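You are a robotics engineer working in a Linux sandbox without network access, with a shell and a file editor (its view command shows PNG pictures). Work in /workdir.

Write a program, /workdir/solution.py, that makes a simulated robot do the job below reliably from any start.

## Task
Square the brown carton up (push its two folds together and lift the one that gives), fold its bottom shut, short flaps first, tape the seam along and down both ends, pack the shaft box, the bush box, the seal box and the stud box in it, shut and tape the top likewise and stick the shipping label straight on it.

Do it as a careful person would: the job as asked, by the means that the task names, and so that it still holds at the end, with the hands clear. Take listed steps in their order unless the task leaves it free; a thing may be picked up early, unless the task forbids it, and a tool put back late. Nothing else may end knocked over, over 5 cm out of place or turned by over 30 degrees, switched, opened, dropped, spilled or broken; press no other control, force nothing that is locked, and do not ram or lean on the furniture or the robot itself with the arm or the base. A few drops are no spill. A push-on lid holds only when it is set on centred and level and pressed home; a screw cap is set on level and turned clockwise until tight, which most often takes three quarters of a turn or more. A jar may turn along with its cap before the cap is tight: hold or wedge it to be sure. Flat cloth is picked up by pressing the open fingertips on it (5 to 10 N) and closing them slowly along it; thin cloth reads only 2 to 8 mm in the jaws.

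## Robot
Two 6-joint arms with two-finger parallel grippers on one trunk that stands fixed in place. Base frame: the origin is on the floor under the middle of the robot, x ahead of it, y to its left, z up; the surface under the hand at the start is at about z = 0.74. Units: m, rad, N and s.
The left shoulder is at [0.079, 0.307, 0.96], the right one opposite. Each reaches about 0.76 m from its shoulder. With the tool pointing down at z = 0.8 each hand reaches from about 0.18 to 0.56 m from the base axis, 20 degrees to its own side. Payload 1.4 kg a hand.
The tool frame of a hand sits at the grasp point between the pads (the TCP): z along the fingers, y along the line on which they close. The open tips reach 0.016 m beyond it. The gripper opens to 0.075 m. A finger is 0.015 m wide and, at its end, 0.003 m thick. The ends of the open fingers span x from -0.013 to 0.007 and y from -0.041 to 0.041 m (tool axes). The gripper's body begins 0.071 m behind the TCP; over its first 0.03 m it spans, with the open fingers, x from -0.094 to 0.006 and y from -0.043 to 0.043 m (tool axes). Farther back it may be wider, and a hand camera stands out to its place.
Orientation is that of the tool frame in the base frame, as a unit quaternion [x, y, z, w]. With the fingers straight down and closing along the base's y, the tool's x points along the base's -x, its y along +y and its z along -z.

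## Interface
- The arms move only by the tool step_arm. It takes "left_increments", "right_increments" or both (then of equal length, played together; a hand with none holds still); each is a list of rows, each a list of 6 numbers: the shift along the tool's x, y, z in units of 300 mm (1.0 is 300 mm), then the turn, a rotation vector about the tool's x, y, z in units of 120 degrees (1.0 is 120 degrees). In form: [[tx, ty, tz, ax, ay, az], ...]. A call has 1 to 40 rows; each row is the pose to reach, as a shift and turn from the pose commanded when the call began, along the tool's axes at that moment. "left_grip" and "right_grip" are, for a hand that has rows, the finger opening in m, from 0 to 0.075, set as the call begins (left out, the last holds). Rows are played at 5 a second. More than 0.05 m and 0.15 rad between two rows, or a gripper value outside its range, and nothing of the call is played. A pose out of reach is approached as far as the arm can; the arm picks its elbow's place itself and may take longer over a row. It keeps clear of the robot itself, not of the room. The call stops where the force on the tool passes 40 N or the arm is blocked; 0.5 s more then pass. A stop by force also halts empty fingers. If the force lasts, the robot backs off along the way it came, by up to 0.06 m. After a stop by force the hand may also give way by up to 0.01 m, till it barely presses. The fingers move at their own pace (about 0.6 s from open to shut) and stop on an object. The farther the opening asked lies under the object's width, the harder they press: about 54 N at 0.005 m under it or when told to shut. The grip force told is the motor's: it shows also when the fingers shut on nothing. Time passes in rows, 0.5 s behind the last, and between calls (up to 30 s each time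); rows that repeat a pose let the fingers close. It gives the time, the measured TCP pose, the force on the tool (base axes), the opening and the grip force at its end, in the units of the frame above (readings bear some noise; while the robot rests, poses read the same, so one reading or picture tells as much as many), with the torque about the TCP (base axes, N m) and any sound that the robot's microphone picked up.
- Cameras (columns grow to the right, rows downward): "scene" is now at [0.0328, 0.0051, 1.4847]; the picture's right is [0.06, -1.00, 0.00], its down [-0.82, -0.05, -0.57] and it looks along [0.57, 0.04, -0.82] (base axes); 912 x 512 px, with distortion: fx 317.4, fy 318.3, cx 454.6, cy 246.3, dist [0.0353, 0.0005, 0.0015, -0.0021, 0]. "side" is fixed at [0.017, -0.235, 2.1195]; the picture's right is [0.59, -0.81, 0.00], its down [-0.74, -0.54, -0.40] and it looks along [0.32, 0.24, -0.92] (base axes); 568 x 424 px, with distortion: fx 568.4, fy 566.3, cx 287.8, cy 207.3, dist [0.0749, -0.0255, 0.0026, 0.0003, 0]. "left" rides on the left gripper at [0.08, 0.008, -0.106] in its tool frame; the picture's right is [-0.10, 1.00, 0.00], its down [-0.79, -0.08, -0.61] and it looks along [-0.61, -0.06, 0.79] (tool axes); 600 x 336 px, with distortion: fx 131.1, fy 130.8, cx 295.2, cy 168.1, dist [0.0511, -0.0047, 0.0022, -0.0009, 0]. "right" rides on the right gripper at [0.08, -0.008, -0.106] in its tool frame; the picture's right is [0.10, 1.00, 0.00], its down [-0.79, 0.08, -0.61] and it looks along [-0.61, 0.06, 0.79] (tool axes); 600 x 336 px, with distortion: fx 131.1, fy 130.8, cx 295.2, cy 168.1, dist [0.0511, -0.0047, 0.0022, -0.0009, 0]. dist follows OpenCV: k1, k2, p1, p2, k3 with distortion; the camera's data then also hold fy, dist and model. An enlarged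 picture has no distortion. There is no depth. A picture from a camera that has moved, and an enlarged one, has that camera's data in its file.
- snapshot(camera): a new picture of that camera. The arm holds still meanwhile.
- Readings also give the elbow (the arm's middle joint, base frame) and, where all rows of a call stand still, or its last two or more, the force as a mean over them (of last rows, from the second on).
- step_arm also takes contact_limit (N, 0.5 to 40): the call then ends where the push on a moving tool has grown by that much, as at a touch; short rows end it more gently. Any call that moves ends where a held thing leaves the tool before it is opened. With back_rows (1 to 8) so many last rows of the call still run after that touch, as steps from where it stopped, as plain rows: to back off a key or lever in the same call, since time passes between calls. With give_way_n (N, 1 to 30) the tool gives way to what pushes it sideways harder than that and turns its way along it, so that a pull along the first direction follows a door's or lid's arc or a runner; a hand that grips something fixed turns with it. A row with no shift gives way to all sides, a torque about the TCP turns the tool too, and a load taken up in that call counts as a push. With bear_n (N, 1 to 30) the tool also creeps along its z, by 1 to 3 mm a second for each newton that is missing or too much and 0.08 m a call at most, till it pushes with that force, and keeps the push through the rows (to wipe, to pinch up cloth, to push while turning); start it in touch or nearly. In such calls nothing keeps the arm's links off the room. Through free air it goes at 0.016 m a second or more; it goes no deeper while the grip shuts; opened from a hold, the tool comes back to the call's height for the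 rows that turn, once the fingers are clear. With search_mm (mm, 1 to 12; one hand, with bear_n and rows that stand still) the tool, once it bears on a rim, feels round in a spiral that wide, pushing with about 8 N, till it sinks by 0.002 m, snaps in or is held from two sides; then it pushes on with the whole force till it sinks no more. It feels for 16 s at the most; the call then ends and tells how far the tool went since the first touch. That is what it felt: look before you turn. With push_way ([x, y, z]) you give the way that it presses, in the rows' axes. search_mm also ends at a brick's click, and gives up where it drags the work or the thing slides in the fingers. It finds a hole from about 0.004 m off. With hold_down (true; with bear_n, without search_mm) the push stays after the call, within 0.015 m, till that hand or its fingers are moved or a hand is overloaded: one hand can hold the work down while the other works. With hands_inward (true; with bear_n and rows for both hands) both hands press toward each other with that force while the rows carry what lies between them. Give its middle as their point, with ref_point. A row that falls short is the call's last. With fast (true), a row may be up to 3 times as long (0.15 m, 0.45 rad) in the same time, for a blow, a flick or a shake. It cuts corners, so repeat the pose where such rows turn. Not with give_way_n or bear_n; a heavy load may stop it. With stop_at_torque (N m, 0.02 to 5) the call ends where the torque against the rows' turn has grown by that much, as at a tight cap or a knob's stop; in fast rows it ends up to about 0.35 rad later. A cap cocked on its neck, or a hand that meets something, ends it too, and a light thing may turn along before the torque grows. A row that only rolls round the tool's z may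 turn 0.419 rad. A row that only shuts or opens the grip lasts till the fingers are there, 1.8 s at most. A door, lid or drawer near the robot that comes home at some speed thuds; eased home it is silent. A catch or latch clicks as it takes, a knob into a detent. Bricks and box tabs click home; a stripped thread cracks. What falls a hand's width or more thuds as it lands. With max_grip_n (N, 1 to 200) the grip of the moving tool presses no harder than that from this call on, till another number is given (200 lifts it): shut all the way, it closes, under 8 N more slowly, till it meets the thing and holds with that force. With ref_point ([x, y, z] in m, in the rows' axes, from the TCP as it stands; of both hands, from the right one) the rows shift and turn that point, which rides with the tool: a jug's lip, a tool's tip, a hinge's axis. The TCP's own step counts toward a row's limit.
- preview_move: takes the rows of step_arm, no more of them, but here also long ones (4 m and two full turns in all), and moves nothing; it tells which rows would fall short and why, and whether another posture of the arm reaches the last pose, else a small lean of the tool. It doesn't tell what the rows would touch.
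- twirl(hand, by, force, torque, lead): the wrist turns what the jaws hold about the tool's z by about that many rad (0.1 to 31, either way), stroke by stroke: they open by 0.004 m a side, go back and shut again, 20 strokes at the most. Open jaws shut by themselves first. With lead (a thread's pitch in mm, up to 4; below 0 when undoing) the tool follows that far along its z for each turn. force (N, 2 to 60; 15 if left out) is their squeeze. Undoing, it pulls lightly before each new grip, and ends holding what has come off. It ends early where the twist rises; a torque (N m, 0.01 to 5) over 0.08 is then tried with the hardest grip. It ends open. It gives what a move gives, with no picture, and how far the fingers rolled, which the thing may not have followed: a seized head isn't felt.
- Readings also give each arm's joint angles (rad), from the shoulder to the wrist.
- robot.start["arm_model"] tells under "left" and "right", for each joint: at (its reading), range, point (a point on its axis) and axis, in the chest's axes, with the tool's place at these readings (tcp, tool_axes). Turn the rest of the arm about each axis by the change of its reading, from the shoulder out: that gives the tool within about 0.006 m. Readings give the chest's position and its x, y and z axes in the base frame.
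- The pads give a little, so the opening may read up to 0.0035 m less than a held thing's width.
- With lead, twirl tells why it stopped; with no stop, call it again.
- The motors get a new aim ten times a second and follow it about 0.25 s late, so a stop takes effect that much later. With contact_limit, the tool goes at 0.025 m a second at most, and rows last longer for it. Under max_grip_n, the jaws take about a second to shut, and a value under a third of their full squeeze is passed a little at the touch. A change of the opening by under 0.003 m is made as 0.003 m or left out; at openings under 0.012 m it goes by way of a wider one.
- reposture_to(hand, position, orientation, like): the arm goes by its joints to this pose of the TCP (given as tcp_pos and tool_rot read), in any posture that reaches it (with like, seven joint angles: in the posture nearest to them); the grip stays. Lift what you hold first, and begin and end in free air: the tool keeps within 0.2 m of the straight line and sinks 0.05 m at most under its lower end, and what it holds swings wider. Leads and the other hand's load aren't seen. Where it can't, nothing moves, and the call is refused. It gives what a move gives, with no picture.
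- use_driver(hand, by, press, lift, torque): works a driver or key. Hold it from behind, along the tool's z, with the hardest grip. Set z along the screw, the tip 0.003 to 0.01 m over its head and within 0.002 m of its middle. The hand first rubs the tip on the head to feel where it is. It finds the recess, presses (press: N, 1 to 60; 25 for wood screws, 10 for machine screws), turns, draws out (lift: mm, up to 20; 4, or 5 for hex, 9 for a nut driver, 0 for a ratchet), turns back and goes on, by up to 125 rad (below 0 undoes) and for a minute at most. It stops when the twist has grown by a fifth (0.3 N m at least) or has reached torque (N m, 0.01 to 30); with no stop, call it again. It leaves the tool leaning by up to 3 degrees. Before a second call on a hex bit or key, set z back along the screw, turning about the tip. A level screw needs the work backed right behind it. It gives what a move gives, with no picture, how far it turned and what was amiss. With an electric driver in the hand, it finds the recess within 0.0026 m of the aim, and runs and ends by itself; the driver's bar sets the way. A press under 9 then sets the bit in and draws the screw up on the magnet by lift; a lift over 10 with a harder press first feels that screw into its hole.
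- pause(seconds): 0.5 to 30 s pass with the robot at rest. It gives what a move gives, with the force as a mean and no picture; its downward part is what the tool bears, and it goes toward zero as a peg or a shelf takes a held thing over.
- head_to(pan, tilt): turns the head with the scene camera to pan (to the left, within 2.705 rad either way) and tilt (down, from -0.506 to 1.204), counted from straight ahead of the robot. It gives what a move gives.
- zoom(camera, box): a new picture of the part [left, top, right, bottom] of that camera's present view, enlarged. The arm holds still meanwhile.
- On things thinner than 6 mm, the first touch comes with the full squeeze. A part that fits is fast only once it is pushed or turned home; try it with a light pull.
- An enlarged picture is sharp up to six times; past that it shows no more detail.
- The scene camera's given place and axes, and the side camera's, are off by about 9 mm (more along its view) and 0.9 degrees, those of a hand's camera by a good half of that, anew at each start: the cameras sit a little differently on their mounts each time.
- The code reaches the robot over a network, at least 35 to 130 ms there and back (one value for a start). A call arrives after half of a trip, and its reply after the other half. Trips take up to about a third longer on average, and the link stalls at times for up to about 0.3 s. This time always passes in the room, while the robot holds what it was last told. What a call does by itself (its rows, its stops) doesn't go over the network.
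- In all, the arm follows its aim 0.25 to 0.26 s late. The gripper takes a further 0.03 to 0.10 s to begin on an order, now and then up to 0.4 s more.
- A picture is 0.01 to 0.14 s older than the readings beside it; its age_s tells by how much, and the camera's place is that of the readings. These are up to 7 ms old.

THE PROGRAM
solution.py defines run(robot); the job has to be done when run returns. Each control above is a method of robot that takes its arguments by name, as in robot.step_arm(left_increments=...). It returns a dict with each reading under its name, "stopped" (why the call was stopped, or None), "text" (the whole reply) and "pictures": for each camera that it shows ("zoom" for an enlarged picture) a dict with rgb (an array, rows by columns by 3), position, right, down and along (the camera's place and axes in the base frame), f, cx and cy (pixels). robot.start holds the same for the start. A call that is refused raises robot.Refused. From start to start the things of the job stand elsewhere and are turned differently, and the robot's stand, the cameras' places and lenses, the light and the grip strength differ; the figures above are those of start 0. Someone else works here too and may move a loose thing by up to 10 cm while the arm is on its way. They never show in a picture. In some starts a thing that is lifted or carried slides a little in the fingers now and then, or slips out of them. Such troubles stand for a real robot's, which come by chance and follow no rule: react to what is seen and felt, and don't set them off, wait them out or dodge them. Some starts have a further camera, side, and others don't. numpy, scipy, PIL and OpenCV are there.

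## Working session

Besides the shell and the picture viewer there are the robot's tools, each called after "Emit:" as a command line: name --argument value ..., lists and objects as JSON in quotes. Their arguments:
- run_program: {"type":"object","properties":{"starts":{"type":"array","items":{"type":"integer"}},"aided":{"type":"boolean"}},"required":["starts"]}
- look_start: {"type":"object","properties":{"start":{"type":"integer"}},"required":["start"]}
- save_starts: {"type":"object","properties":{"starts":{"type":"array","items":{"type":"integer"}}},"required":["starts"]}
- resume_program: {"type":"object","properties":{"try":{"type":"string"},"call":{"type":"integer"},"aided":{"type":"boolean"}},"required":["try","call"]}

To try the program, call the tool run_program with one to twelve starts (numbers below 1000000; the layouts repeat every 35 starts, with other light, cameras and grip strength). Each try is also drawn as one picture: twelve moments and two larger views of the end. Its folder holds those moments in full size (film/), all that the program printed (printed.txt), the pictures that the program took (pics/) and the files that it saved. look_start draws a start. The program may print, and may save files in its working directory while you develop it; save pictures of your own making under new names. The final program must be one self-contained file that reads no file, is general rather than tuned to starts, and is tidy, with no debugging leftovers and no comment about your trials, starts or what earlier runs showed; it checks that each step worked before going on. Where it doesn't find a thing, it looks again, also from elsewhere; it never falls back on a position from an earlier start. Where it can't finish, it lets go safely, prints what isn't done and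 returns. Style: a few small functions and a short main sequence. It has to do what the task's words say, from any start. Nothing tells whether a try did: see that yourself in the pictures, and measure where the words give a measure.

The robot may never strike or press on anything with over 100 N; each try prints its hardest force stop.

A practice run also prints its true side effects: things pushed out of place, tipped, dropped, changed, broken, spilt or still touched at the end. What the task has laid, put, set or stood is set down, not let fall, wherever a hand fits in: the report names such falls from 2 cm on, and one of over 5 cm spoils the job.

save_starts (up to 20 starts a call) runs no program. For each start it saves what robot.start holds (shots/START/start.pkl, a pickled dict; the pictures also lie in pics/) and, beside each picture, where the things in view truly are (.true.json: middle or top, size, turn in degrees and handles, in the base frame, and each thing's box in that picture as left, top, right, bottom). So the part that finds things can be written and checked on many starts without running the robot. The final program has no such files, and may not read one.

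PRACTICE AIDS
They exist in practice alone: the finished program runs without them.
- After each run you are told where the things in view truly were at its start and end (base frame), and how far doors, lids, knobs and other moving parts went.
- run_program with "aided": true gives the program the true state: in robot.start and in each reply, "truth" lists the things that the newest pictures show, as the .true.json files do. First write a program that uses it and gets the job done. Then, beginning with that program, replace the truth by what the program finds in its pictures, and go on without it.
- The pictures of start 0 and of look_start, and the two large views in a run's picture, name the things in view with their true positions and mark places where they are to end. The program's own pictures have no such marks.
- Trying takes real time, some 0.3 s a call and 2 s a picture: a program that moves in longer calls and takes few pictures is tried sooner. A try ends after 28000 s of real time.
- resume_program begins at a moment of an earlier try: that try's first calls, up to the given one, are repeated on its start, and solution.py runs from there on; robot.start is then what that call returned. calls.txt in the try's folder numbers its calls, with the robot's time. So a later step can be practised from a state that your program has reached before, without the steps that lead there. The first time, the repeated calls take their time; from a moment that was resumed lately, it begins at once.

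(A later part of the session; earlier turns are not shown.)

```bash
cd /workdir; sed -n 331,601p src/d_see.py; cat dev/ed.py; cat dev/tr.sh
```

```text
# ---------------------------------------------------------------- finding the things

def signs_of(colour, against):
    """Pixels of the colour, and what they enclose, speak for a thing."""
    def signs(view):
        own = ndimage.binary_fill_holes(ndimage.binary_closing(view.shows(colour), iterations=2))
        return np.where(own, 1.0, -1.0 * np.any([view.shows(other) for other in against], 0)) * ~view.hidden

    return signs


def card_signs(view):
    return np.where(view.shows('brown'), np.clip(view.pinkness() / 0.025, -1, 1), -1.0 * view.shows('grey')) * ~view.hidden * (view.tones[..., 0] > -1.6)


def gun_shape():
    """Its red hub and handle."""
    return np.vstack([disc(np.array([0.037, 0.009, 0.053]), 0.038), cuboid(np.array([-0.15, -0.028, 0.016]), [-0.021, -0.007, 0.041])])


def label_shape():
    return face([-0.057, -0.038, 0], 0.114 * X, 0.076 * Y)[None]


def tube_shape(near):
    """The carton on its long wall; its near end reaches so far."""
    def faces(shear):
        corner, depth, length = np.array([-near, -LENGTH, 0.003]), (near + DEPTH + FLAP) * X, 2 * LENGTH * Y
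        side = 2 * WIDTH * turn(X, -shear) @ -Y + 0.004 * Z
        return np.array([face(corner, depth, length), face(corner + side, depth, length), face(corner, depth, side), face(corner + length, depth, side)])

    return faces


def skewed(degrees):
    return np.eye(3) + np.radians(degrees) * np.outer(X, Y)


def upright_shape(end):
    """The standing carton: its four flaps, then its four walls."""
    def faces(skew, *angles):
        flaps, walls = [], []
        for way, angle in zip((Y, -Y, X, -X), angles):
            along, inward = np.cross(Z, way), np.sin(np.radians(angle)) * -way + np.cos(np.radians(angle)) * Z
            half, foot = along * [WIDTH, LENGTH, 0], way * [WIDTH, LENGTH, 0]
            hinge = foot + (CREASE[end] - 0.0035 * abs(way[1])) * Z + 0.002 * np.cross(along, inward)
            flaps.append(face(hinge - half + 0.002 * along, 2 * half - 0.004 * along, FLAP * inward))
            walls.append(face(foot + 0.0015 * (way - along) - half, 2 * half + 0.003 * along, CREASE[end] * Z))
        return np.array(flaps + walls) @ skewed(skew)

    return faces


def shut_shape(end):
    return lambda skew: cuboid(np.array([-WIDTH - 0.0015, -LENGTH - 0.0015, 0]), [WIDTH + 0.0015, LENGTH + 0.0015, CREASE[end] + 0.002]) @ skewed(skew)


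def refine_walls(view, signs, shape, values, bends=(3,)):
    """Fits the edges from several beginnings, since shadows and the leaflet can lead the outline astray."""
    spread, given = np.r_[0.007, 0.007, 2.5, bends], values[3:]
    for _ in range(2):
        starts = [np.r_[values[:3] + move, given] for move in np.vstack([np.zeros(3), np.diag([0.016, 0.016, 7]), -np.diag([0.016, 0.016, 7])])]
        values = max((fit_edges(view, shape, start, spread) for start in starts), key=lambda fit: sharpness(view, placed(shape, fit)))
    return values


def refine_tube(view, signs, shape, values):
    """Tries other shears that leave the upper wall in place, since the outline tells little of the shear."""
    def sheared(shear):
        shift = 2 * WIDTH * (np.cos(np.radians(shear)) - np.cos(np.radians(values[3]))) * turn(Z, values[2]) @ Y
        return fit_edges(view, shape, np.r_[values[:3] + shift, shear], spread)

    spread = np.array([0.006, 0.006, 2, 3.5])
    fits = map(sheared, {max(2, round(values[3]) + more) for more in range(-21, 29, 7)})
    return fit_edges(view, shape, max(fits, key=lambda fit: sharpness(view, placed(shape, fit)) - 100 * (fit[3] < -2)), spread)


def refine_upright(view, signs, shape, values):
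    """Finds each flap's angle by where its edges show, the free one above all, and fits all edges."""
    def score(k, angle):
        faces = placed(shape, np.r_[values[:4 + k], angle, values[5 + k:]])
        weights = np.kron(np.eye(8)[k], np.repeat([0, 0.3, 1, 0.3], 6))
        return sharpness(view, faces, weights) + 0.12 * small[view.cover(faces, 2)].sum() - 0.05 * abs(angle - values[4 + k])

    small = cv2.blur(signs, (2, 2))[::2, ::2]
    values = refine_walls(view, signs, shape, values, (3, 0.1, 0.1, 4, 4))
    for _ in range(2):
        for k in (3, 2, 0, 1):
            values[4 + k] = max(np.arange(-12, 93 if k > 1 else 120, 3), key=lambda angle: score(k, angle))
        values = fit_edges(view, shape, values, np.array([0.005, 0.005, 2, 3, 4, 4, 4, 4]))
    return values


BOX_COLOURS = dict(zip(BOXES, ('blue', 'green', 'yellow', 'red')))
LOOKS = {name: Looks(lambda name=name: cuboid(*np.array(SHAPES[name][0])), signs_of(colour, ('brown', 'orange', *BOX_COLOURS.values())), 0.13)
         for name, colour in BOX_COLOURS.items()}
LOOKS.update({
    'gun': Looks(gun_shape, signs_of('red', ('brown', 'orange', 'grey')), 0.18, period=360),
    'label': Looks(label_shape, signs_of('white', ('brown', 'orange', 'black')), 0.125),
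    'tube': Looks(tube_shape(DEPTH + FLAP), card_signs, 0.27, [(2,), (25,), (55,), (90,)], [6], refine_tube, 0.66),
    'tipped': Looks(tube_shape(DEPTH + 0.004), card_signs, 0.25, [(90,)], [0], refine_walls)})
for end in CREASE:
    LOOKS[end] = Looks(upright_shape(end), card_signs, 0.25, [(0, 0, 0, 0, 0), (0, 95, 95, 0, 0), (0, 90, 90, 0, 40), (0, 90, 90, 53, 53)], [0] * 5, refine_upright, 0.62)
    LOOKS[end + ' shut'] = Looks(shut_shape(end), card_signs, 0.25, [(0,)], [0], refine_walls)


def plate_edges(view):
    """Pieces of the plate's edge that the retired arms leave in sight, and how sharp an edge, and the first one outward, is beside them."""
    front, side, z = PLATE
    corners = np.array([[-0.07, -side, z], [front, -side, z], [front, side, z], [-0.07, side, z]])
    pieces = edge_pieces(corners[None], 24)[:72]
    pieces = pieces[view.contains(view.pixels(pieces) + [0, 6]).all(1) & (abs(pieces[:, :, 0] - 0.06) > 0.066).all(1)]
    normals, sharp = contrasts(view, view.pixels(pieces), 32)
    sharp = np.minimum(sharp, 0.25)
    return pieces.mean(1), normals, sharp, sharp - np.pad(np.maximum.accumulate(sharp, 1), ((0, 0), (4, 0)))[:, :-4]


def calibrate(rig, views):
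    """Finds how the head camera sits on its mount, from the edges of the robot's own plate."""
    def mount(u):
        return pose(u[:3] * [0.006, 0.006, 0.011], Rotation.from_rotvec(0.009 * u[3:]).as_matrix())

    def offsets(u):
        return np.concatenate([((view.pixels(put(view.eye @ np.linalg.inv(mount(u)) @ np.linalg.inv(view.eye), points)) - view.pixels(points)) * normals).sum(1)
                               for view, (points, normals, _, _) in zip(views, edges)])

    edges = [plate_edges(view) for view in views]
    sharp, first = (np.vstack([edge[k] for edge in edges]) for k in (2, 3))
    slopes, places, u = np.array([offsets(step) for step in np.eye(6)]), np.arange(-32, 33), np.zeros(6)
    for blur in (3, 2, 1.3, 1):
        guesses = u + np.random.default_rng(0).normal(0, 0.15 * blur ** 2, (8000, 6))
        marks = ndimage.gaussian_filter1d(np.clip(first, 0, 0.08), blur, axis=1)
        u = guesses[(marks[np.arange(len(marks)), np.clip(np.int32(np.round(guesses @ slopes)) + 32, 0, 64)].sum(1) - 0.01 * (guesses ** 2).sum(1)).argmax()]
    for reach in (3, 2):
        window = sharp * (abs(places - offsets(u)[:, None]) <= reach)
        peak = window ** 2 * (window > 0.6 * window.max(1, keepdims=True))
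        found, weights = peak @ places / (peak.sum(1) + 1e-9), np.clip(window.max(1) / 0.05 - 0.3, 0, 1)
        u = least_squares(lambda v: np.r_[2 * np.arctan(1.5 * weights * (offsets(v) - found)), v], u).x
    log('mount', u, np.sort(abs(offsets(u) - found))[::8], keep_plate(edges, found, weights))
    rig.mount = mount(u)


def balance(rig):
    """Finds the head camera's colour cast from the grey plate and the flat carton, which is the pinkest of what is brown."""
    view = View(rig.wide)
    rig.grey = np.median(view.tones[view.cover(face([0.05, -0.15, PLATE[2]], 0.07 * X, 0.3 * Y)[None])], 0) * [0, 1, 1]
    view = View(rig.wide, grey=rig.grey)
    rig.grey[2] -= np.percentile(cv2.blur(view.pinkness(), (5, 5))[cv2.erode(np.uint8(view.shows('brown')), np.ones((7, 7))) > 0], 92) - 0.028


def find_table(rig, view):
    """The table's edges and the leaflet that stands on it."""
    wood, points = view.plan(view.shows('brown'), TABLE)
    top = points[patches(ndimage.binary_opening(wood, iterations=2))[0]]
    edge = np.percentile(top[:, 0], 0.3) + 0.012
    right, left = np.percentile(top[top[:, 0] < edge + 0.4, 1], [0.2, 99.8])
    rig.table = block(pose(), [edge, right, -2], [edge + 0.7, left, 0])
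    rig.blocks['table'] = [block(pose(), [edge - 0.02, right, 0.6], [1.2, left, TABLE])]
    pale = view.plan(view.shows('white') & ~view.hidden, TABLE)[0] & (points[..., 0] > edge + 0.35)
    pale = ndimage.binary_fill_holes(ndimage.binary_closing(pale, iterations=3))
    for sheet in patches(ndimage.binary_opening(pale, np.ones((3, 40))), 1000)[:1]:
        foot = np.percentile(points[sheet, 0], 1)
        low, high = np.percentile(points[sheet & (points[..., 0] < foot + 0.06), 1], [1, 99])
        rig.blocks['leaflet'] = [block(pose([foot - 0.005, 0, TABLE], turn(Y, 12)), [0, low - 0.01, 0], [0.12, high + 0.01, 0.29])]
        log('leaflet', round(foot, 3), round(low, 3), round(high, 3))
    log('table', round(edge, 3), round(right, 3), round(left, 3))


def find(rig, name):
    """Where the gun or a box lies."""
    return note(rig, name, LOOKS[name].search(rig, name, rig.places.get(name))[0])


def has_moved(rig, hand, name):
    """Whether the camera of the hand that is about to take a thing misses it at a place where it had not missed it before."""
    place, before = rig.places[name], rig.missed.get(name)
    found = LOOKS[name].match(hand_view(rig, hand), place, 0.1)
    if found.quality > 0.4 and gap(found.place, place)[0] < 0.028 or before is not None and gap(before, place)[0] < 0.012:
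        return False
    rig.missed[name] = place
    return True


def find_label(rig):
    """Where the label lies on its feeder; its free end is the one toward the robot."""
    F = rig.places['label'] = LOOKS['label'].search(rig, 'label', rig.places.get('label'), TABLE + 0.075)[0]
    note(rig, 'feeder', moved(F, 0.026 * F[:3, 0] - 0.075 * Z))
    return F


def find_tube(rig):
    """Where the carton lies on its long wall, and how far it is opened."""
    C, (shear,) = LOOKS['tube'].search(rig, 'carton', rig.places.get('carton'))
    return note_tube(rig, C, shear)


def find_carton(rig, shape):
    """Where the squared carton is, which must be in this shape; how its flaps stand is kept too."""
    C, bends = LOOKS[re.sub(' (open|ajar)', '', shape)].search(rig, 'carton', rig.places['carton'])
    rig.flaps = dict(zip(('left', 'right', 'far', 'near'), bends[1:]))
    return note(rig, 'carton', C, shape)


def find_held_carton(rig, end):
    """Where the carton is while the left hand holds it shut; if too little of it shows, where it was last seen."""
    found = LOOKS[end + ' shut'].check(rig, rig.places['carton'], 0.3)
    return note(rig, 'carton', found.place if found.quality > 0.65 else rig.places['carton'], end + ' shut')


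def find_roller(rig, guess):
    """Two ways across the line of sight to the middle of the gun's roller, and a point on that line; None if its black end is hidden."""
    R, view = (rig.at('right') @ np.linalg.inv(TAPING_GRASP))[:3, :3], look(rig, guess, 0.11)
    end = view.cover(put(pose(guess, R), np.vstack([disc(up * Z, 0.012) for up in (0.0245, 0.027)])))
    ring = ndimage.binary_dilation(end, iterations=9) & ~ndimage.binary_dilation(end, iterations=3)
    box = ndimage.find_objects(np.uint8(ring))[0]

    def share(mask, where):
        return cv2.matchTemplate(np.float32(mask), np.float32(where[box] / where.sum()), cv2.TM_CCORR)

    black = view.shows('black')
    scores = (share(black, end) - share(black, ring)) * (share(view.shows('brown') | view.shows('orange'), ring) > 0.3)
    shifts = np.stack(np.meshgrid(np.arange(scores.shape[1]) - box[1].start, np.arange(scores.shape[0]) - box[0].start), -1)
    shifts = shifts / view.focus * ((guess - view.eye[:3, 3]) @ view.eye[:3, 2])
    scores = cv2.GaussianBlur(scores, (0, 0), 1.5) * (np.linalg.norm(shifts, axis=-1) < 0.032)
    point = guess + view.eye[:3, :2] @ shifts[np.unravel_index(scores.argmax(), scores.shape)]
    log('   roller', scores.max().round(2), ((point - guess) * 1000).round())
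    return (axes(point - view.eye[:3, 3], Z).T[:2], point) if scores.max() > 0.62 else None


def taped_share(rig, C, end):
    """The share of the seam that is seen to be under tape."""
    view = look(rig, put(C, CREASE[end] * Z), 0.17)
    pixels = view.pixels(put(C, [[[x, y, CREASE[end] + 0.003] for x in (-0.004, 0.004)] for y in np.linspace(-0.11, 0.11, 40)]))
    return (view.sample(view.shows('orange'), pixels) > 0.5).all(1).sum() / ((view.sample(view.hidden, pixels) < 0.5).all(1).sum() + 0.1)


def is_packed(rig, C, name):
    """Whether the left hand's camera, or else the head's, sees the box inside the carton."""
    def sees(view):
        inner = view.cover(put(C, face([-0.075, -0.11, BOXES[name][2]], 0.15 * X, 0.22 * Y))[None])
        inner &= view.cover(put(C, face([-WIDTH, -LENGTH, CREASE['top'] + FLAP], 2 * WIDTH * X, 2 * LENGTH * Y))[None])
        return (inner & view.shows(BOX_COLOURS[name])).sum() > 25

    return sees(hand_view(rig, 'left')) or sees(look(rig, put(C, 0.05 * Z), 0.2))


def find_laid_label(rig, P):
    """Where the label lies on the carton, about at the place P."""
    found = LOOKS['label'].check(rig, P, 0.4)
    if found.quality < 0.4:
        raise Trouble('the label is not on the carton')
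    return found.place


def survey(rig):
    """Takes the arms aside and finds everything."""
    rig.blocks['table'] = [block(pose(), [0.15, -1, 0.6], [1.2, 1, TABLE + 0.08])]
    rig.retire()
    turn_head(rig, 0, 1.2)
    steep = rig.wide
    turn_head(rig, 0)
    balance(rig)
    calibrate(rig, [head_view(rig, steep), head_view(rig, rig.wide)])
    find_table(rig, head_view(rig, rig.wide))
    find_tube(rig)
    find_label(rig)
    for name in ('gun', *BOXES):
        find(rig, name)
    rig.places['gun home'] = rig.places['gun']
K, B, T, S, J = (f'/workdir/src/{n}.py' for n in ('a_kin', 'b_rig', 'c_things', 'd_see', 'e_job'))
def sub(f, a, b):
    s = open(f).read(); assert s.count(a) == 1, (a, s.count(a)); open(f, 'w').write(s.replace(a, b))
def cut(f, start, stop, new=''):
    s = open(f).read(); assert s.count(start) == 1, (start, s.count(start)); i = s.index(start); k = s.index(stop, i + len(start)) if stop else len(s)
    open(f, 'w').write(s[:i] + new + s[k:])
#!/bin/bash
# tr.sh RUN START FROM TO
awk -v a=$3 -v b=$4 '$1>=a && $1<=b' /workdir/runs/$1_start$2/t.txt | sed -E 's/<_run_code//; s/<_run_module_as_main//; s/bend_long_flaps/BL/; s/fold_long_flaps/FL/; s/fold_short_flaps/FS/; s/square_up/SQ/; s/, /,/g; s/insist<//; s/ +$//' | cut -c1-${5:-170}
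```

```bash
cd /workdir; ls runs/081_start40 runs/081_start40/film; ls runs/081_start40/pics | wc -l; grep -n "roll\|taped\|seam\|hold" runs/081_start40/o.txt | cut -c1-220 | tail -60
```

```text
runs/081_start40:
calls.txt
cases.pk
film
film.png
o.txt
pics
printed.txt
solution.py
steps.pk
t.txt

runs/081_start40/film:
00_0s.png
01_14s.png
02_50s.png
03_106s.png
04_174s.png
05_262s.png
06_478s.png
07_595s.png
08_713s.png
09_892s.png
10_1097s.png
11_1286s.png
522
247:roll (0.15, -0.06, -25) (0, 0) true [-1, 141, -57] read [21, 129, -54] box [2, -13] est [  7. 153. -54.] pull [-1.4  0.1  0.6] ripripsnap
248:roll (0.165, -0.055, -25) (0, 0) true [-10, 153, -63] read [11, 141, -60] box [1, -13] est [ -3. 164. -60.] pull [-2.5  0.5  1.8] ripripsnap
249:roll (0.17, 0.04, -35) (0, 0) true [-6, 154, 41] read [16, 144, 46] box [1, -13] est [  2. 167.  46.] pull [-2.2  0.5  1.3] ripripsnap
250:taped 2 1 bbf=90 bw=92 fbf=90 lbf=93 lw=88 rbf=93
253:taped share 1.0 {'far': 90.3, 'near': 90.3, 'left': 92.8, 'right': 92.9}
425:hold -0.0031024232429586987 [-0.542  0.394 -8.833] bbf=90 btf=87 bw=92 fbf=90 ftf=87 lbf=90 ltf=96 lw=88 rbf=90 rtf=89
428:roll (-0.16, 0.03, -3) (0, 0) true [-10, -151, 29] read [1, -162, 33] box [2, -2] est [   1. -162.   33.] pull [ 0.   0.  -0.2] 
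429:   roller 0.75 [-12.  -7.  -7.]
430:   roller off [-1.  1.]
431:roll (-0.163, -0.064, -3) (0, 0) true [0, -161, -50] read [12, -171, -49] box [2, -2] est [   2. -165.  -58.] pull [ 0.2 -0.  -0.6] 
432:roll (-0.163, -0.064, -3) (0, 0) true [-2, -162, -53] read [10, -171, -51] box [2, -2] est [   0. -165.  -60.] pull [ 0.5 -0.  -0.9] 
433:roll (-0.1365, -0.064, -3) (7, 0) true [-8, -136, -65] read [7, -135, -63] box [3, 3] est [  -3. -129.  -72.] pull [ 0.3  0.2 -0.1] rip
434:roll (-0.1365, np.float64(-0.07674613943821607), -3) (7, 0) true [-7, -137, -65] read [8, -134, -64] box [3, 3] est [   0. -136.  -77.] pull [0.2 0.  0. ] rip
435:roll (-0.1365, -0.04, -3) (7, 0) true [-9, -135, -36] read [7, -134, -33] box [3, 3] est [  -1. -135.  -47.] pull [-0.4  0.2  0.9] ripsnap, rip
436:roll (-0.1365, -0.016, -3) (7, 0) true [-9, -135, -10] read [7, -134, -7] box [3, 3] est [  -1. -136.  -20.] pull [-0.6  0.1  1.3] snap, riprip
437:roll (-0.1365, 0.028, -3) (0, 0) true [0, -125, 46] read [11, -134, 48] box [3, 3] est [   3. -136.   35.] pull [-0.6 -0.   0.8] p, ripriprip
438:roll (-0.1365, 0.028, -3) (0, 0) true [0, -125, 46] read [10, -136, 49] box [3, 3] est [   2. -138.   35.] pull [-0.4 -0.1  0.1] p, ripriprip
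439:roll (-0.1365, 0.028, -3) (0, 0) true [-3, -125, 44] read [11, -135, 47] box [3, 3] est [   3. -137.   33.] pull [-0.6 -0.2 -0.2] p, ripriprip
440:   roller 0.77 [-3. -2. -2.]
441:   roller off [-0.  2.]
442:roll (-0.109, 0.028, -3) (0, 0) true [-4, -100, 36] read [8, -111, 39] box [3, 3] est [  -3. -112.   22.] pull [-0.5  0.   0.3] p, ripriprip
443:roll (-0.109, 0.028, -3) (0, 0) true [-5, -100, 40] read [9, -110, 43] box [3, 3] est [  -2. -111.   26.] pull [-0.3  0.2  0.4] p, ripriprip
444:roll (-0.109, 0.0125, -3) (0, -7) true [-14, -85, 11] read [-1, -93, 10] box [3, 3] est [-12. -94.  -7.] pull [ 2.6 -0.7 -1.6] p, ripriprip
445:roll (-0.109, 0.0125, -3) (0, -7) true [1, -100, 10] read [15, -109, 10] box [3, 3] est [   3. -107.   12.] pull [ 1.9 -0.7  0.3] ripripriprip
446:   roller 0.79 [-8.  0. -4.]
447:   roller off [-2.  1.]
448:roll (-0.08, 0.0125, -6) (0, -7) true [7, -98, 10] read [19, -105, 11] box [3, 3] est [  4. -96.  10.] pull [0.6 0.2 1. ] ripripriprip
449:roll (-0.05, 0.0125, -10) (0, -7) true [2, -53, 11] read [17, -62, 11] box [3, 3] est [  2. -53.  10.] pull [-0.1  0.4  0.5] priprip, rip
450:roll (-0.02, 0.0125, -15) (0, -7) true [1, -23, 11] read [15, -28, 11] box [3, 3] est [  1. -20.  10.] pull [-0.2  0.4  0.1] prip, riprip
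451:hold -0.004088571825793443 [ -0.838  -0.303 -12.927] bbf=90 btf=90 fbf=90 ftf=90 lbf=90 ltf=96 lw=88 rbf=90 rtf=90
454:   roller 0.77 [ 0. -1.  0.]
455:   roller off [-2.  0.]
456:roll (0.02, 0.0125, -28) (0, -7) true [2, 14, 11] read [17, 7, 12] box [4, -2] est [ 1. 15. 12.] pull [-1.5  1.1  1. ] p, ripriprip
457:   roller 0.77 [-0. -1. -0.]
458:   roller off [-1.  2.]
459:roll (0.05, 0.0125, -40) (0, -7) true [1, 43, 12] read [17, 40, 13] box [4, -2] est [ 0. 47. 12.] pull [-2.2  1.7  0.5] priprip, rip
460:   roller 0.0 [25. -9. 15.]
461:roll (0.08, 0.0125, -48) (0, -7) true [-3, 75, 11] read [14, 71, 13] box [4, -2] est [-2. 78. 12.] pull [-1.4  1.4 -0.5] prip, riprip
462:roll (0.09, 0.0125, -48) (0, -7) true [-1, 86, 11] read [16, 82, 14] box [4, -2] est [-1. 90. 12.] pull [-1.1  1.2 -0.2] p, ripriprip
463:roll (0.09, 0.0125, -48) (0, -7) true [-1, 86, 11] read [16, 82, 14] box [4, -2] est [-0. 90. 13.] pull [-1.   1.2 -0.1] p, ripriprip
464:   roller 0.39 [ 1. 32.  0.]
465:roll (0.113, 0.0125, -48) (0, -7) true [1, 108, 10] read [18, 105, 14] box [4, -2] est [  1. 112.  13.] pull [-1.7  1.7  0.5] ripripriprip
466:seam 14 1
467:roll (0.152, 0.018, -48) (0, 0) true [-2, 159, 1] read [14, 152, 8] box [4, -2] est [ -2. 160.   7.] pull [-1.7  1.2  1. ] ripripriprip
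468:roll (0.152, 0.018, -48) (0, 0) true [1, 156, 9] read [17, 148, 17] box [4, -2] est [  0. 156.  16.] pull [-1.6  0.9  1. ] ripripriprip
469:roll (0.152, 0.018, -48) (0, 0) true [-1, 154, 10] read [17, 147, 17] box [4, -2] est [ -0. 155.  16.] pull [-1.4  0.5  1. ] ripripriprip
470:roll (0.15, -0.013, -48) (0, 0) true [4, 152, -13] read [21, 142, -5] box [4, -2] est [  4. 150.  -6.] pull [-1.2  0.4  0.4] ripripriprip
471:roll (0.15, -0.013, -48) (0, 0) true [4, 150, -14] read [20, 142, -8] box [4, -2] est [  3. 150.  -9.] pull [-1.3  0.3  0.2] ripripriprip
472:roll (0.15, -0.013, -48) (0, 0) true [1, 150, -19] read [16, 142, -11] box [4, -2] est [ -0. 149. -12.] pull [-1.   0.2 -0. ] ripripriprip
473:roll (0.1365, -0.013, -48) (-7, 0) true [-7, 135, -19] read [12, 117, -9] box [4, -2] est [ -5. 125. -10.] pull [ 2.4 -1.9 -2.4] ripripriprip
474:roll (0.1365, np.float64(-0.010222710277809965), -48) (-7, 0) true [-2, 134, -24] read [19, 117, -14] box [4, -2] est [  1. 136. -15.] pull [ 0.3  1.2 -0.8] ripripriprip
475:roll (0.1365, -0.04, -48) (-7, 0) true [3, 134, -42] read [23, 117, -32] box [4, -2] est [  6. 136. -33.] pull [-0.1  0.1 -0.9] rip
476:roll (0.1365, -0.04, -48) (-7, 0) true [1, 135, -46] read [21, 116, -36] box [4, -2] est [  3. 136. -37.] pull [-0.6  0.2 -0.8] rip
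477:roll (0.1365, -0.064, -48) (-7, 0) true [-2, 134, -72] read [19, 116, -62] box [4, -2] est [  1. 136. -63.] pull [-0.7  0.  -0.8] ripsnap, rip
478:roll (0.1365, -0.064, -20) (-5, 0) true [13, 145, -46] read [39, 124, -41] box [4, -2] est [ 21. 144. -42.] pull [-3.   0.1 -0.4] nap, ripsnap
479:roll (0.15, -0.06, -25) (0, 0) true [2, 150, -55] read [30, 137, -49] box [4, -2] est [ 12. 156. -50.] pull [-1.8 -0.1  0.7] nap, ripsnap
480:roll (0.165, -0.055, -25) (0, 0) true [-8, 156, -62] read [18, 143, -56] box [2, -1] est [  1. 162. -57.] pull [-3.9  0.7  2.5] nap, ripsnap
481:roll (0.17, 0.04, -35) (0, 0) true [-10, 156, 38] read [17, 145, 45] box [2, -1] est [ -1. 164.  44.] pull [-3.4  0.9  2.1] nap, ripsnap
482:taped 2 2 bbf=90 btf=90 bw=92 fbf=90 ftf=90 lbf=90 ltf=96 lw=88 rbf=90 rtf=90
485:taped share 1.0 {'near': 90.2, 'far': 90.3, 'left': 96.5, 'right': 90.0}
```

```bash
cd /workdir; cat dev/debug.py; cat dev/aid.py | head -150
```

```text
# ---- development only
import pickle, time, traceback
from PIL import Image
np.set_printoptions(precision=3, suppress=True, linewidth=200)
T0 = time.time()
def log(*a): print(*a, file=open('o.txt', 'a'))
def shot(rig, name, camera='scene'):
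    Image.fromarray(rig.call('snapshot', camera=camera)['pictures'][camera]['rgb']).save(name + '.png')
_call = Rig.call
def call(self, name, **k):
    self.n = getattr(self, 'n', 0) + 1; r = _call(self, name, **k)
    for camera, picture in (r.get('pictures') or {}).items():
        self.picture = picture
        if camera == 'left': self.left_picture = picture
    short = [v for a, v in r.items() if 'out of reach' in a]
    if r.get('stopped') or short: log('  STOP', self.n, str(r['stopped'])[:100], [x[:100] for x in short])
    return r
Rig.call = call
def keep_case(rig, name, picture, extra=None):
    with open('cases.pk', 'ab') as f: pickle.dump((name, rig.n, picture, dict(getattr(rig, 'seen', {})), {h: (rig.at(h), rig.opening(h)) for h in HANDS}, extra, (rig.mount, rig.grey)), f)
def keep_match(looks, view, values, quality, shown):
    name = next(k for k, v in LOOKS.items() if v is looks); keep_case(RIG, 'fit ' + name, RIG.picture, (values, quality, shown)); return f'{name} @{RIG.n}'
def keep_plate(*a): return ''
for _name in ('truth', 'flaps', 'true_shear', 'turn_report', 'roller_report'): globals().setdefault(_name, lambda *a: '')
def run(robot):
    global STEPS, RIG
    RIG = rig = Rig(robot); states = {}
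    if 'choose' in globals(): STEPS = choose(rig) or STEPS
    if FROM:
        states = {k: v for k, v in pickle.load(open(f'/workdir/runs/{FROM}/steps.pk', 'rb')).items() if k <= FIRST}
        state = pickle.loads(states[FIRST]); state['now'].update(rig.now); rig.__dict__.update(state)
    def keep(i):
        states[i] = pickle.dumps({**{k: v for k, v in rig.__dict__.items() if k not in ('robot', 'picture', 'left_picture')}, 'now': {k: v for k, v in rig.now.items() if k not in ('pictures', 'text')}})
        pickle.dump(states, open('steps.pk', 'wb'))
    for i, (name, step) in list(enumerate(STEPS))[FIRST:LAST + 1]:
        keep(i); log(f'== {i} {name}: call {getattr(rig, "n", 0)} t {rig.now["time"]:.0f} cpu {time.process_time():.0f} real {time.time() - T0:.0f}')
        try: step(rig)
        except Exception:
            log(traceback.format_exc()[-900:]); shot(rig, f'fail{i}')
            try: let_go(rig)
            except Exception: log(traceback.format_exc()[-400:]); return
            if i < 9: return
    keep(i + 1); log(f'== {i + 1} end: call {rig.n} t {rig.now["time"]:.0f} real {time.time() - T0:.0f}')
    if 'extra' in globals(): extra(rig)
IDS = {0: (0.715, 0.474), 1: (0.628, 0.256), 2: (0.681, 0.296), 3: (0.618, 0.419), 4: (0.514, 0.372), 5: (0.657, 0.217), 6: (0.479, 0.432), 7: (0.678, 0.203), 8: (0.653, 0.43), 9: (0.573, 0.331), 10: (0.731, 0.395), 11: (0.6, 0.187), 12: (0.474, 0.52), 13: (0.656, 0.513), 14: (0.576, 0.382), 15: (0.595, 0.473), 16: (0.575, 0.201), 17: (0.651, 0.368), 18: (0.563, 0.183), 19: (0.605, 0.214), 20: (0.662, 0.332), 21: (0.704, 0.321), 22: (0.412, 0.265), 23: (0.738, 0.358), 24: (0.559, 0.278), 25: (0.53, 0.38), 26: (0.72, 0.479), 27: (0.393, 0.534), 28: (0.616, 0.397), 29: (0.576, 0.41), 30: (0.654, 0.459), 31: (0.648, 0.315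), 32: (0.541, 0.229), 33: (0.555, 0.318), 34: (0.573, 0.582)}
def layout(rig):
    c = truth(rig)['shaft box']['centre'][:2]; return min(IDS, key=lambda s: np.hypot(*np.subtract(IDS[s], c)))


# ---- aided perception
def truth(rig, snap=True, at=None, radius=0.2):
    seen = rig.__dict__.setdefault('seen', {})
    t = {x['name'].replace('brown carton ', ''): x for x in rig.now.get('truth', [])}
    if any('wall' in k for k in t):
        for k in [k for k in seen if 'wall' in k]: del seen[k]
    seen.update(t)
    return seen
_plain = Rig.call
def _keeping(self, name, **k):
    truth(self); r = _plain(self, name, **k); truth(self); return r
Rig.call = _keeping
def true_tube(t):
    est = []
    for k in ('left wall', 'right wall', 'back wall'):
        if k not in t: continue
        x = t[k]; c = np.array(x['centre']); a = unit(x['axis']); d = c - x['pivot']; d = unit(d - (d @ a) * a)
        if k == 'back wall': s = 180 - x['now']; l = d; w = turn(a, s - 180) @ l; c = c - 0.087 * w
        else: s = x['now']; w = d if k == 'right wall' else -d; l = turn(a, 180 - s) @ w; c = c + 0.122 * l * (1 if k == 'right wall' else -1)
        est.append(np.r_[c, a, l, w, s])
    if not est: return None
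    e = np.mean(est, 0); return dict(c=e[:3], a=unit(e[3:6]), l=unit(e[6:9]), w=unit(e[9:12]), s=e[12])
def true_pose(x): return flat(*x['centre'][:2], x['yaw'], x['foot_top_z'][0])
def flaps(t): return ' '.join(f"{''.join(w[0] for w in k.split())}={x['now']:.0f}" for k, x in sorted(t.items()) if 'now' in x and abs(x['now']) > 2)
def true_flaps(rig, C, end):
    out = {}
    for k, x in rig.seen.items():
        if k.endswith(end + ' flap'):
            p = put(np.linalg.inv(C), x['pivot'])
            if p[2] > 0.05 and np.linalg.norm(p[:2]) < 0.14: out[('left' if p[1] > 0 else 'right') if k[0] in 'lr' else ('far' if p[0] > 0 else 'near')] = x['now']
    return out
def true_carton(rig, lying=False):
    f = true_tube(rig.seen); C = flat(*f['c'][:2], np.degrees(np.arctan2(-f['l'][0], f['l'][1])))
    return (C @ pose([0, 0.087 * np.cos(np.radians(f['s'])), 0]) if lying else C), f
def true_shear(rig):
    f = true_tube(truth(rig)); return round(f['s'], 1) if f else -1
def off(A, B, period=180): return np.round(np.r_[1000 * (A - B)[:3, 3], wrap(yaw_of(A) - yaw_of(B), period)], 1)
def bad(e, mm, deg): return np.linalg.norm(e[:3]) > mm or abs(e[3]) > deg
def attempt(f, *a):
    try: return f(*a)
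    except Trouble as t: log('  VISION trouble', t)
def show(T): return f'({T[0, 3]:.3f} {T[1, 3]:.3f} {yaw_of(T):.0f})'
_find, _tube, _carton, _held, _label, _laid, _moved, _packed, _share, _roller = find, find_tube, find_carton, find_held_carton, find_label, find_laid_label, has_moved, is_packed, taped_share, find_roller
def find(rig, name):
    T = attempt(_find, rig, name); x = rig.seen.get('red tape gun' if name == 'gun' else name)
    if x is None:
        log(name, 'no truth', T is not None and show(T))
        if T is None: raise Trouble('not found')
        return T
    e = None if T is None else off(T, true_pose(x), 360 if name == 'gun' else 180); log(name, show(true_pose(x)), x['tilt'], 'off', e)
    if T is None or bad(e, 18, 12): log('  VISION BAD', name, rig.n); return note(rig, name, true_pose(x))
    return T
def find_tube(rig):
    r = attempt(_tube, rig); C, f = true_carton(rig, True); e = r and off(r[0], C); log('tube', show(C), round(f['s'], 1), 'off', e, r and round(r[1] - f['s'], 1))
    if abs(f['a'][2]) > 0.3: raise Trouble('carton not lying')
    if r is None or bad(e, 18, 6) or abs(r[1] - f['s']) > 10: log('  VISION BAD tube', rig.n); return note_tube(rig, C, f['s'])
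    return r
def find_carton(rig, shape):
    T = attempt(_carton, rig, shape); C, f = true_carton(rig); e = None if T is None else off(T, C); end = shape.split()[0]
    a = true_flaps(rig, C, end); mine = {k: round(v) for k, v in getattr(rig, 'flaps', {}).items()}
    log('carton', shape, show(C), round(f['c'][2], 3), round(f['s']), 'off', e, {k: round(v) for k, v in a.items()}, list(mine.values()))
    if abs(f['s'] - 90) > 16 or (abs(f['a'][2]) > 0.95) != (shape != 'tipped'): raise Trouble('carton truly in a wrong state')
    if T is None or bad(e, 16, 6): log('  VISION BAD', shape, rig.n); T = note(rig, 'carton', C, shape); rig.flaps = {k: a.get(k, 0) for k in ('left', 'right', 'far', 'near')}
    elif end in CREASE and 'shut' not in shape:
        for k, v in a.items():
            if abs(v - rig.flaps[k]) > 16 and not (k in HANDS and max(a.get('far', 0), a.get('near', 0)) > 30 and min(v, rig.flaps[k]) > 76): log('  VISION BAD flap', k, rig.n); rig.flaps[k] = v
    return T
def find_held_carton(rig, end):
    T = _held(rig, end); C = true_carton(rig)[0]; e = off(T, C); log('held', show(C), 'off', e)
    if bad(e, 16, 6): log('  VISION BAD held', rig.n); return note(rig, 'carton', C, end + ' shut')
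    return T
def true_label(rig, z): x = rig.seen['shipping label']; return flat(*x['centre'][:2], x['yaw'] + 90, z), x
def find_label(rig):
    T = attempt(_label, rig); F = true_label(rig, 0.815)[0]; e = None if T is None else off(T, F, 360); log('label', show(F), 'off', e)
    if T is None or bad(e, 15, 10): log('  VISION BAD label', rig.n); note(rig, 'feeder', moved(F, 0.026 * F[:3, 0] - 0.075 * Z)); rig.places['label'] = T = F
    return T
def find_laid_label(rig, P):
    T = attempt(_laid, rig, P); F, x = true_label(rig, P[2, 3]); e = None if T is None else off(T, F); log('laid', show(F), x['tilt'], x['foot_top_z'], 'off', e, 'true from aim', off(F, P))
    if T is None or bad(e, 15, 8): log('  VISION BAD laid', rig.n); return F @ pose(R=turn(Z, 180 * (abs(wrap(yaw_of(F) - yaw_of(P))) > 90)))
    return T
def has_moved(rig, hand, name):
    r = _moved(rig, hand, name); x = rig.seen.get('red tape gun' if name == 'gun' else name); d = x and round(1000 * gap(true_pose(x), rig.places[name])[0]); log('has_moved', name, r, d)
    if x and r != (d > 22): log('  VISION BAD moved', rig.n)
    return r or bool(x) and d > 22
def is_packed(rig, C, name):
    r = _packed(rig, C, name); keep_case(rig, 'packed ' + name, rig.left_picture, C); case(rig, 'packed', put(C, 0.05 * Z), 0.2); K = true_carton(rig)[0]
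    for n in BOXES: log('  in', n, put(np.linalg.inv(K), rig.seen[n]['centre']), round(wrap(rig.seen[n]['yaw'] - yaw_of(K), 180)), rig.seen[n]['tilt'])
    p = put(np.linalg.inv(K), rig.seen[name]['centre']); true = abs(p[0]) < WIDTH and abs(p[1]) < LENGTH; log('is_packed', name, r, true, 'carton moved', off(K, C))
    if r != true: log('  VISION BAD packed', rig.n)
    return r or true
def taped_share(rig, C, end):
    r = _share(rig, C, end); keep_case(rig, 'taped', rig.picture, C); a = true_flaps(rig, C, end); log('taped share', round(r, 2), a)
    return max(r, min(a.get('far', 0), a.get('near', 0)) > 80)
def true_gun(rig):
    G = rig.at('right') @ np.linalg.inv(TAPING_GRASP)
    x = truth(rig).get('red tape gun')
    if not x: return None
    c = put(G, [0, 0, 0.029]); h = put(G, [-0.0935, -0.0168, 0.029])
    R = Rotation.align_vectors([np.subtract(x['handles'][0], x['centre']), G[:3, 2]], [h - c, G[:3, 2]], weights=[100, 0.001])[0].as_matrix()
    return np.array(x['centre']) + R @ (put(G, ROLLER) - c), put(G, ROLLER)
def find_roller(rig, guess):
    r = _roller(rig, guess); keep_case(rig, 'roller', rig.picture, guess); g = true_gun(rig)
    if g and r: log('   roller off', np.round(1000 * r[0] @ (r[1] - g[0])))
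    return r
def turn_report(rig, stage):
    f = true_tube(truth(rig)); C, p, a = stage
    return f and (put(np.linalg.inv(C), f['c']), round(f['s']), 'axis', C[:3, :3].T @ f['a'], [put(np.linalg.inv(C), tip_of(rig.at(h))) - p for h in HANDS])
def roller_report(rig, C, end):
    g = true_gun(rig); t = truth(rig, False); f = true_tube(t)
    if g is None: return ''
    mm = lambda p: ((put(np.linalg.inv(C), p) - (CREASE[end] + 0.0035) * Z) * 1000).round().astype(int).tolist()
    return f"true {mm(g[0])} read {mm(g[1])} box {mm(f['c'])[:2] if f else ''}"
def case(rig, name, point, radius):
    look(rig, np.asarray(point, float), radius)
    keep_case(rig, name, rig.picture)

import inspect
SNAP = {'bend', 'roll', 'hold_down', 'lower_box', 'take_label', 'press_label', 'turn_over', 'leave'}
_traced = Rig.call
def _trace(self, name, **k):
    r = _traced(self, name, **k)
    if name not in ('step_arm', 'pause'): return r
    who = [f.function for f in inspect.stack(0)[1:12] if f.function not in ('call', 'play', 'move', '<lambda>', '<genexpr>', 'run', '<module>')]
    t = {x['name'].replace('brown carton ', ''): x for x in r.get('truth', [])}; f = true_tube(t) or true_tube(self.seen)
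    C = flat(*f['c'][:2], np.degrees(np.arctan2(-f['l'][0], f['l'][1]))) if f else pose()
    mm = lambda p: np.round(np.asarray(p) * 1000).astype(int).tolist()
    hands = ' '.join(f"{h[0].upper()}{mm(put(np.linalg.inv(C), tip_of(self.at(h))))}F{np.round(C[:3, :3].T @ self.force(h)).astype(int).tolist()}o{1000 * self.opening(h):.0f}" for h in HANDS if h + '_increments' in k or name == 'pause')
    things = ' '.join(f"{n[:4]}{mm(t[n]['centre'])}/{t[n]['yaw']:.0f}/{t[n]['tilt']}" for n in (*BOXES, 'shipping label', 'red tape gun') if n in t and np.linalg.norm(np.subtract(t[n]['centre'], self.__dict__.setdefault('was', {}).get(n, 0))) > 0.0015 and not self.was.update({n: t[n]['centre']}))
    print(self.n, f"{r['time']:.0f}", '<'.join(who[:3]), f"C{mm(f['c']) if f else ''}/{yaw_of(C):.0f}/{np.degrees(np.arccos(min(1, abs(f['a'][2])))) if f else 0:.0f}", flaps({a: b for a, b in t.items() if a[:2] != 'le' or 'flap' in a if a[:7] != 'right w'}), hands, things, r.get('heard') or '', (r['stopped'] or '')[:70], file=open('t.txt', 'a'))
    if SNAP & set(who[:3]) and 'travel' not in who and self.n - getattr(self, 'snapped', 0) > 2:
        hand = 'right' if 'roll' in who or 'take_label' in who else 'left'
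        point = tip_of(self.at(hand)) if {'slide_box', 'take_label', 'press_label'} & set(who) else put(C, [0, 0, f['c'][2] - TABLE + 0.05])
        keep = self.now.get('truth'); case(self, 'snap', point, 0.2); self.snapped = self.n
    return r
Rig.call = _trace
```

```bash
cd /workdir; sed -n 196,252p runs/081_start40/o.txt | cut -c1-170; cat dev/cases.py | head -60; cat runs/081_start40/printed.txt | tail -30 | cut -c1-250
```

```text
   match [ 0.445 -0.067 59.056 -3.296] 0.75 0.51 bottom shut @294
held (0.440 -0.065 58) off [ 5.6 -1.9  0.   1.3]
roll (-0.16, 0.03, -3) (0, 0) true [-7, -151, 32] read [1, -161, 31] box [-1, 6] est [   1. -161.   31.] pull [-0.1  0.  -0. ] 
   roller 0.64 [-9. -6. -5.]
   roller off [-2.  3.]
roll (-0.163, -0.064, -3) (0, 0) true [-4, -160, -50] read [9, -169, -52] box [-1, 6] est [  -0. -166.  -58.] pull [ 0.7 -0.1 -0.9] 
roll (-0.163, -0.064, -3) (0, 0) true [-4, -158, -56] read [8, -167, -58] box [-1, 6] est [  -1. -164.  -64.] pull [ 0.9 -0.  -1. ] 
roll (-0.1365, -0.064, -3) (7, 0) true [-7, -131, -62] read [7, -132, -64] box [0, 6] est [  -2. -129.  -70.] pull [ 0.7  0.2 -0.1] 
roll (-0.1365, np.float64(-0.0745761281674695), -3) (7, 0) true [-4, -131, -62] read [8, -131, -63] box [1, 6] est [  -0. -136.  -74.] pull [ 0.9 -0.  -0.3] 
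roll (-0.1365, -0.04, -3) (7, 0) true [-6, -131, -35] read [6, -130, -36] box [-1, 7] est [  -2. -134.  -46.] pull [0.5 0.2 0.6] rip
roll (-0.1365, -0.016, -3) (7, 0) true [-7, -129, -9] read [7, -129, -10] box [-1, 9] est [  -0. -133.  -21.] pull [0.1 0.1 1.3] riprip
roll (-0.1365, 0.028, -3) (0, 0) true [1, -124, 47] read [12, -136, 46] box [-1, 10] est [   4. -140.   36.] pull [-0.2  0.1  0.6] ripriprip
roll (-0.1365, 0.028, -3) (0, 0) true [1, -124, 46] read [10, -134, 46] box [-1, 10] est [   2. -138.   35.] pull [-0.1  0.  -0.2] ripriprip
roll (-0.1365, 0.028, -3) (0, 0) true [-1, -123, 45] read [10, -132, 44] box [-1, 10] est [   2. -136.   33.] pull [-0.  -0.1 -0.8] ripriprip
   roller 0.66 [-2.  1. -1.]
   roller off [-2.  1.]
roll (-0.109, 0.028, -3) (0, 0) true [-3, -98, 37] read [7, -106, 37] box [-1, 10] est [  -0. -110.   24.] pull [-0.4  0.  -0.2] ripriprip
roll (-0.109, 0.028, -3) (0, 0) true [-4, -97, 40] read [7, -106, 39] box [-1, 10] est [  -1. -110.   26.] pull [-0.3  0.1  0. ] ripriprip
roll (-0.109, 0.0125, -3) (0, -7) true [-13, -83, 11] read [-2, -92, 8] box [0, 9] est [-10. -96.  -5.] pull [ 2.5 -0.5 -1.5] ripriprip
roll (-0.109, 0.0125, -3) (0, -7) true [-1, -96, 11] read [9, -107, 7] box [0, 9] est [   0. -108.   11.] pull [ 2.4 -0.6  0. ] ripripriprip
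   roller 0.69 [-11.   4.  -6.]
   roller off [-4.  1.]
roll (-0.08, 0.0125, -6) (0, -7) true [2, -90, 10] read [14, -100, 9] box [0, 9] est [  3. -90.   8.] pull [1.5 0.  0.7] ripripriprip
roll (-0.05, 0.0125, -10) (0, -7) true [1, -54, 11] read [12, -62, 8] box [0, 10] est [  1. -52.   8.] pull [1.2 0.2 0.2] ripripriprip
roll (-0.02, 0.0125, -15) (0, -7) true [-1, -22, 11] read [12, -30, 8] box [0, 10] est [  1. -20.   8.] pull [0.8 0.2 0.2] ripripriprip
hold -0.004172561190936116 [ -1.045   0.208 -12.563] bbf=90 bw=92 fbf=90 lbf=93 lw=88 rbf=93 rw=88
   match [ 0.442 -0.064 60.184 -3.855] 0.87 0.86 bottom shut @328
held (0.437 -0.061 58) off [ 4.7 -2.3  0.   2.3]
   roller 0.77 [-1. -1. -0.]
   roller off [-5.  1.]
roll (0.02, 0.0125, -28) (0, -7) true [-1, 19, 11] read [12, 13, 10] box [-2, 6] est [ 0. 23.  9.] pull [ 1.  -0.1 -0.2] ripripriprip
   roller 0.72 [ 1. -2.  1.]
   roller off [-2. -0.]
roll (0.05, 0.0125, -40) (0, -7) true [0, 48, 11] read [15, 42, 11] box [-2, 6] est [ 2. 50. 11.] pull [0.  0.4 0.7] priprip, rip
   roller 0.2 [-25.   8. -14.]
roll (0.08, 0.0125, -48) (0, -7) true [0, 79, 11] read [14, 72, 12] box [0, 5] est [ 1. 80. 12.] pull [-0.6  0.7  0.3] prip, riprip
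roll (0.09, 0.0125, -48) (0, -7) true [-1, 87, 10] read [13, 81, 12] box [0, 5] est [-0. 89. 12.] pull [-0.8  0.9  0.2] p, ripriprip
roll (0.09, 0.0125, -48) (0, -7) true [-2, 89, 10] read [13, 81, 12] box [0, 5] est [-1. 90. 12.] pull [-0.6  0.9 -0.1] p, ripriprip
   roller 0.6 [-3. -3. -2.]
roll (0.113, 0.0125, -48) (0, -7) true [-2, 111, 10] read [12, 104, 13] box [0, 5] est [ -1. 112.  13.] pull [-0.3  0.8 -0.1] ripripriprip
seam 12 0
roll (0.152, 0.018, -48) (0, 0) true [2, 158, 11] read [15, 150, 15] box [-1, 5] est [  2. 158.  16.] pull [-0.3  0.3 -0. ] ripripriprip
roll (0.152, 0.018, -48) (0, 0) true [1, 156, 13] read [16, 147, 18] box [-1, 5] est [  3. 155.  18.] pull [-0.9  0.4  0.3] ripripriprip
roll (0.152, 0.018, -48) (0, 0) true [0, 155, 13] read [15, 146, 17] box [-1, 5] est [  2. 154.  18.] pull [-1.2  0.3  0.4] ripripriprip
roll (0.15, -0.013, -48) (0, 0) true [-2, 150, -15] read [13, 140, -10] box [-1, 5] est [ -0. 149. -10.] pull [-0.5  0.  -0.2] ripripriprip
roll (0.1365, -0.013, -48) (-7, 0) true [-10, 127, -14] read [5, 112, -8] box [0, -8] est [ -8. 121.  -8.] pull [ 6.5 -4.2 -4.8] ripripriprip
roll (0.1365, np.float64(-0.007703954777136146), -48) (-7, 0) true [4, 126, -18] read [20, 114, -12] box [0, -8] est [  6. 137. -12.] pull [ 1.4  3.1 -1.4] ripripriprip
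roll (0.1365, -0.04, -48) (-7, 0) true [5, 127, -40] read [18, 112, -34] box [0, -8] est [  4. 136. -34.] pull [ 1.2  0.  -1.7] rip
roll (0.1365, -0.04, -48) (-7, 0) true [4, 126, -41] read [18, 113, -36] box [0, -8] est [  4. 136. -36.] pull [ 0.5  0.3 -1.6] riprip
roll (0.1365, -0.064, -48) (-7, 0) true [1, 127, -69] read [15, 112, -63] box [0, -8] est [  1. 136. -63.] pull [-0.   0.3 -1.3] riprip
roll (0.1365, -0.064, -20) (-5, 0) true [12, 135, -46] read [32, 115, -44] box [3, -12] est [ 18. 139. -44.] pull [-1.6 -0.1 -1.5] ripripsnap
roll (0.15, -0.06, -25) (0, 0) true [-1, 141, -57] read [21, 129, -54] box [2, -13] est [  7. 153. -54.] pull [-1.4  0.1  0.6] ripripsnap
roll (0.165, -0.055, -25) (0, 0) true [-10, 153, -63] read [11, 141, -60] box [1, -13] est [ -3. 164. -60.] pull [-2.5  0.5  1.8] ripripsnap
roll (0.17, 0.04, -35) (0, 0) true [-6, 154, 41] read [16, 144, 46] box [1, -13] est [  2. 167.  46.] pull [-2.2  0.5  1.3] ripripsnap
taped 2 1 bbf=90 bw=92 fbf=90 lbf=93 lw=88 rbf=93
   match [ 0.454 -0.069 64.271 -5.317] 0.82 1.0 bottom shut @368
carton bottom shut (0.453 -0.069 63) 0.876 88 off [0.9 0.6 0.  1.2] {'far': 90, 'near': 90, 'left': 93, 'right': 93} []
import pickle, sys, glob
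from PIL import Image
def cases(run):
    out = []
    with open(f'/workdir/runs/{run}/cases.pk', 'rb') as f:
        while True:
            try: out.append(pickle.load(f))
            except EOFError: return out
if __name__ == '__main__':
    files = []
    for a in sys.argv[1:]:
        run, calls = a.split(':')
        for c in cases(run):
            if str(c[1]) in calls.split(',') or c[0] in calls.split(','):
                fn = f'/tmp/c_{run}_{c[1]}.png'; Image.fromarray(c[2]['rgb']).save(fn); files.append(fn)
    print(' '.join(files))
```

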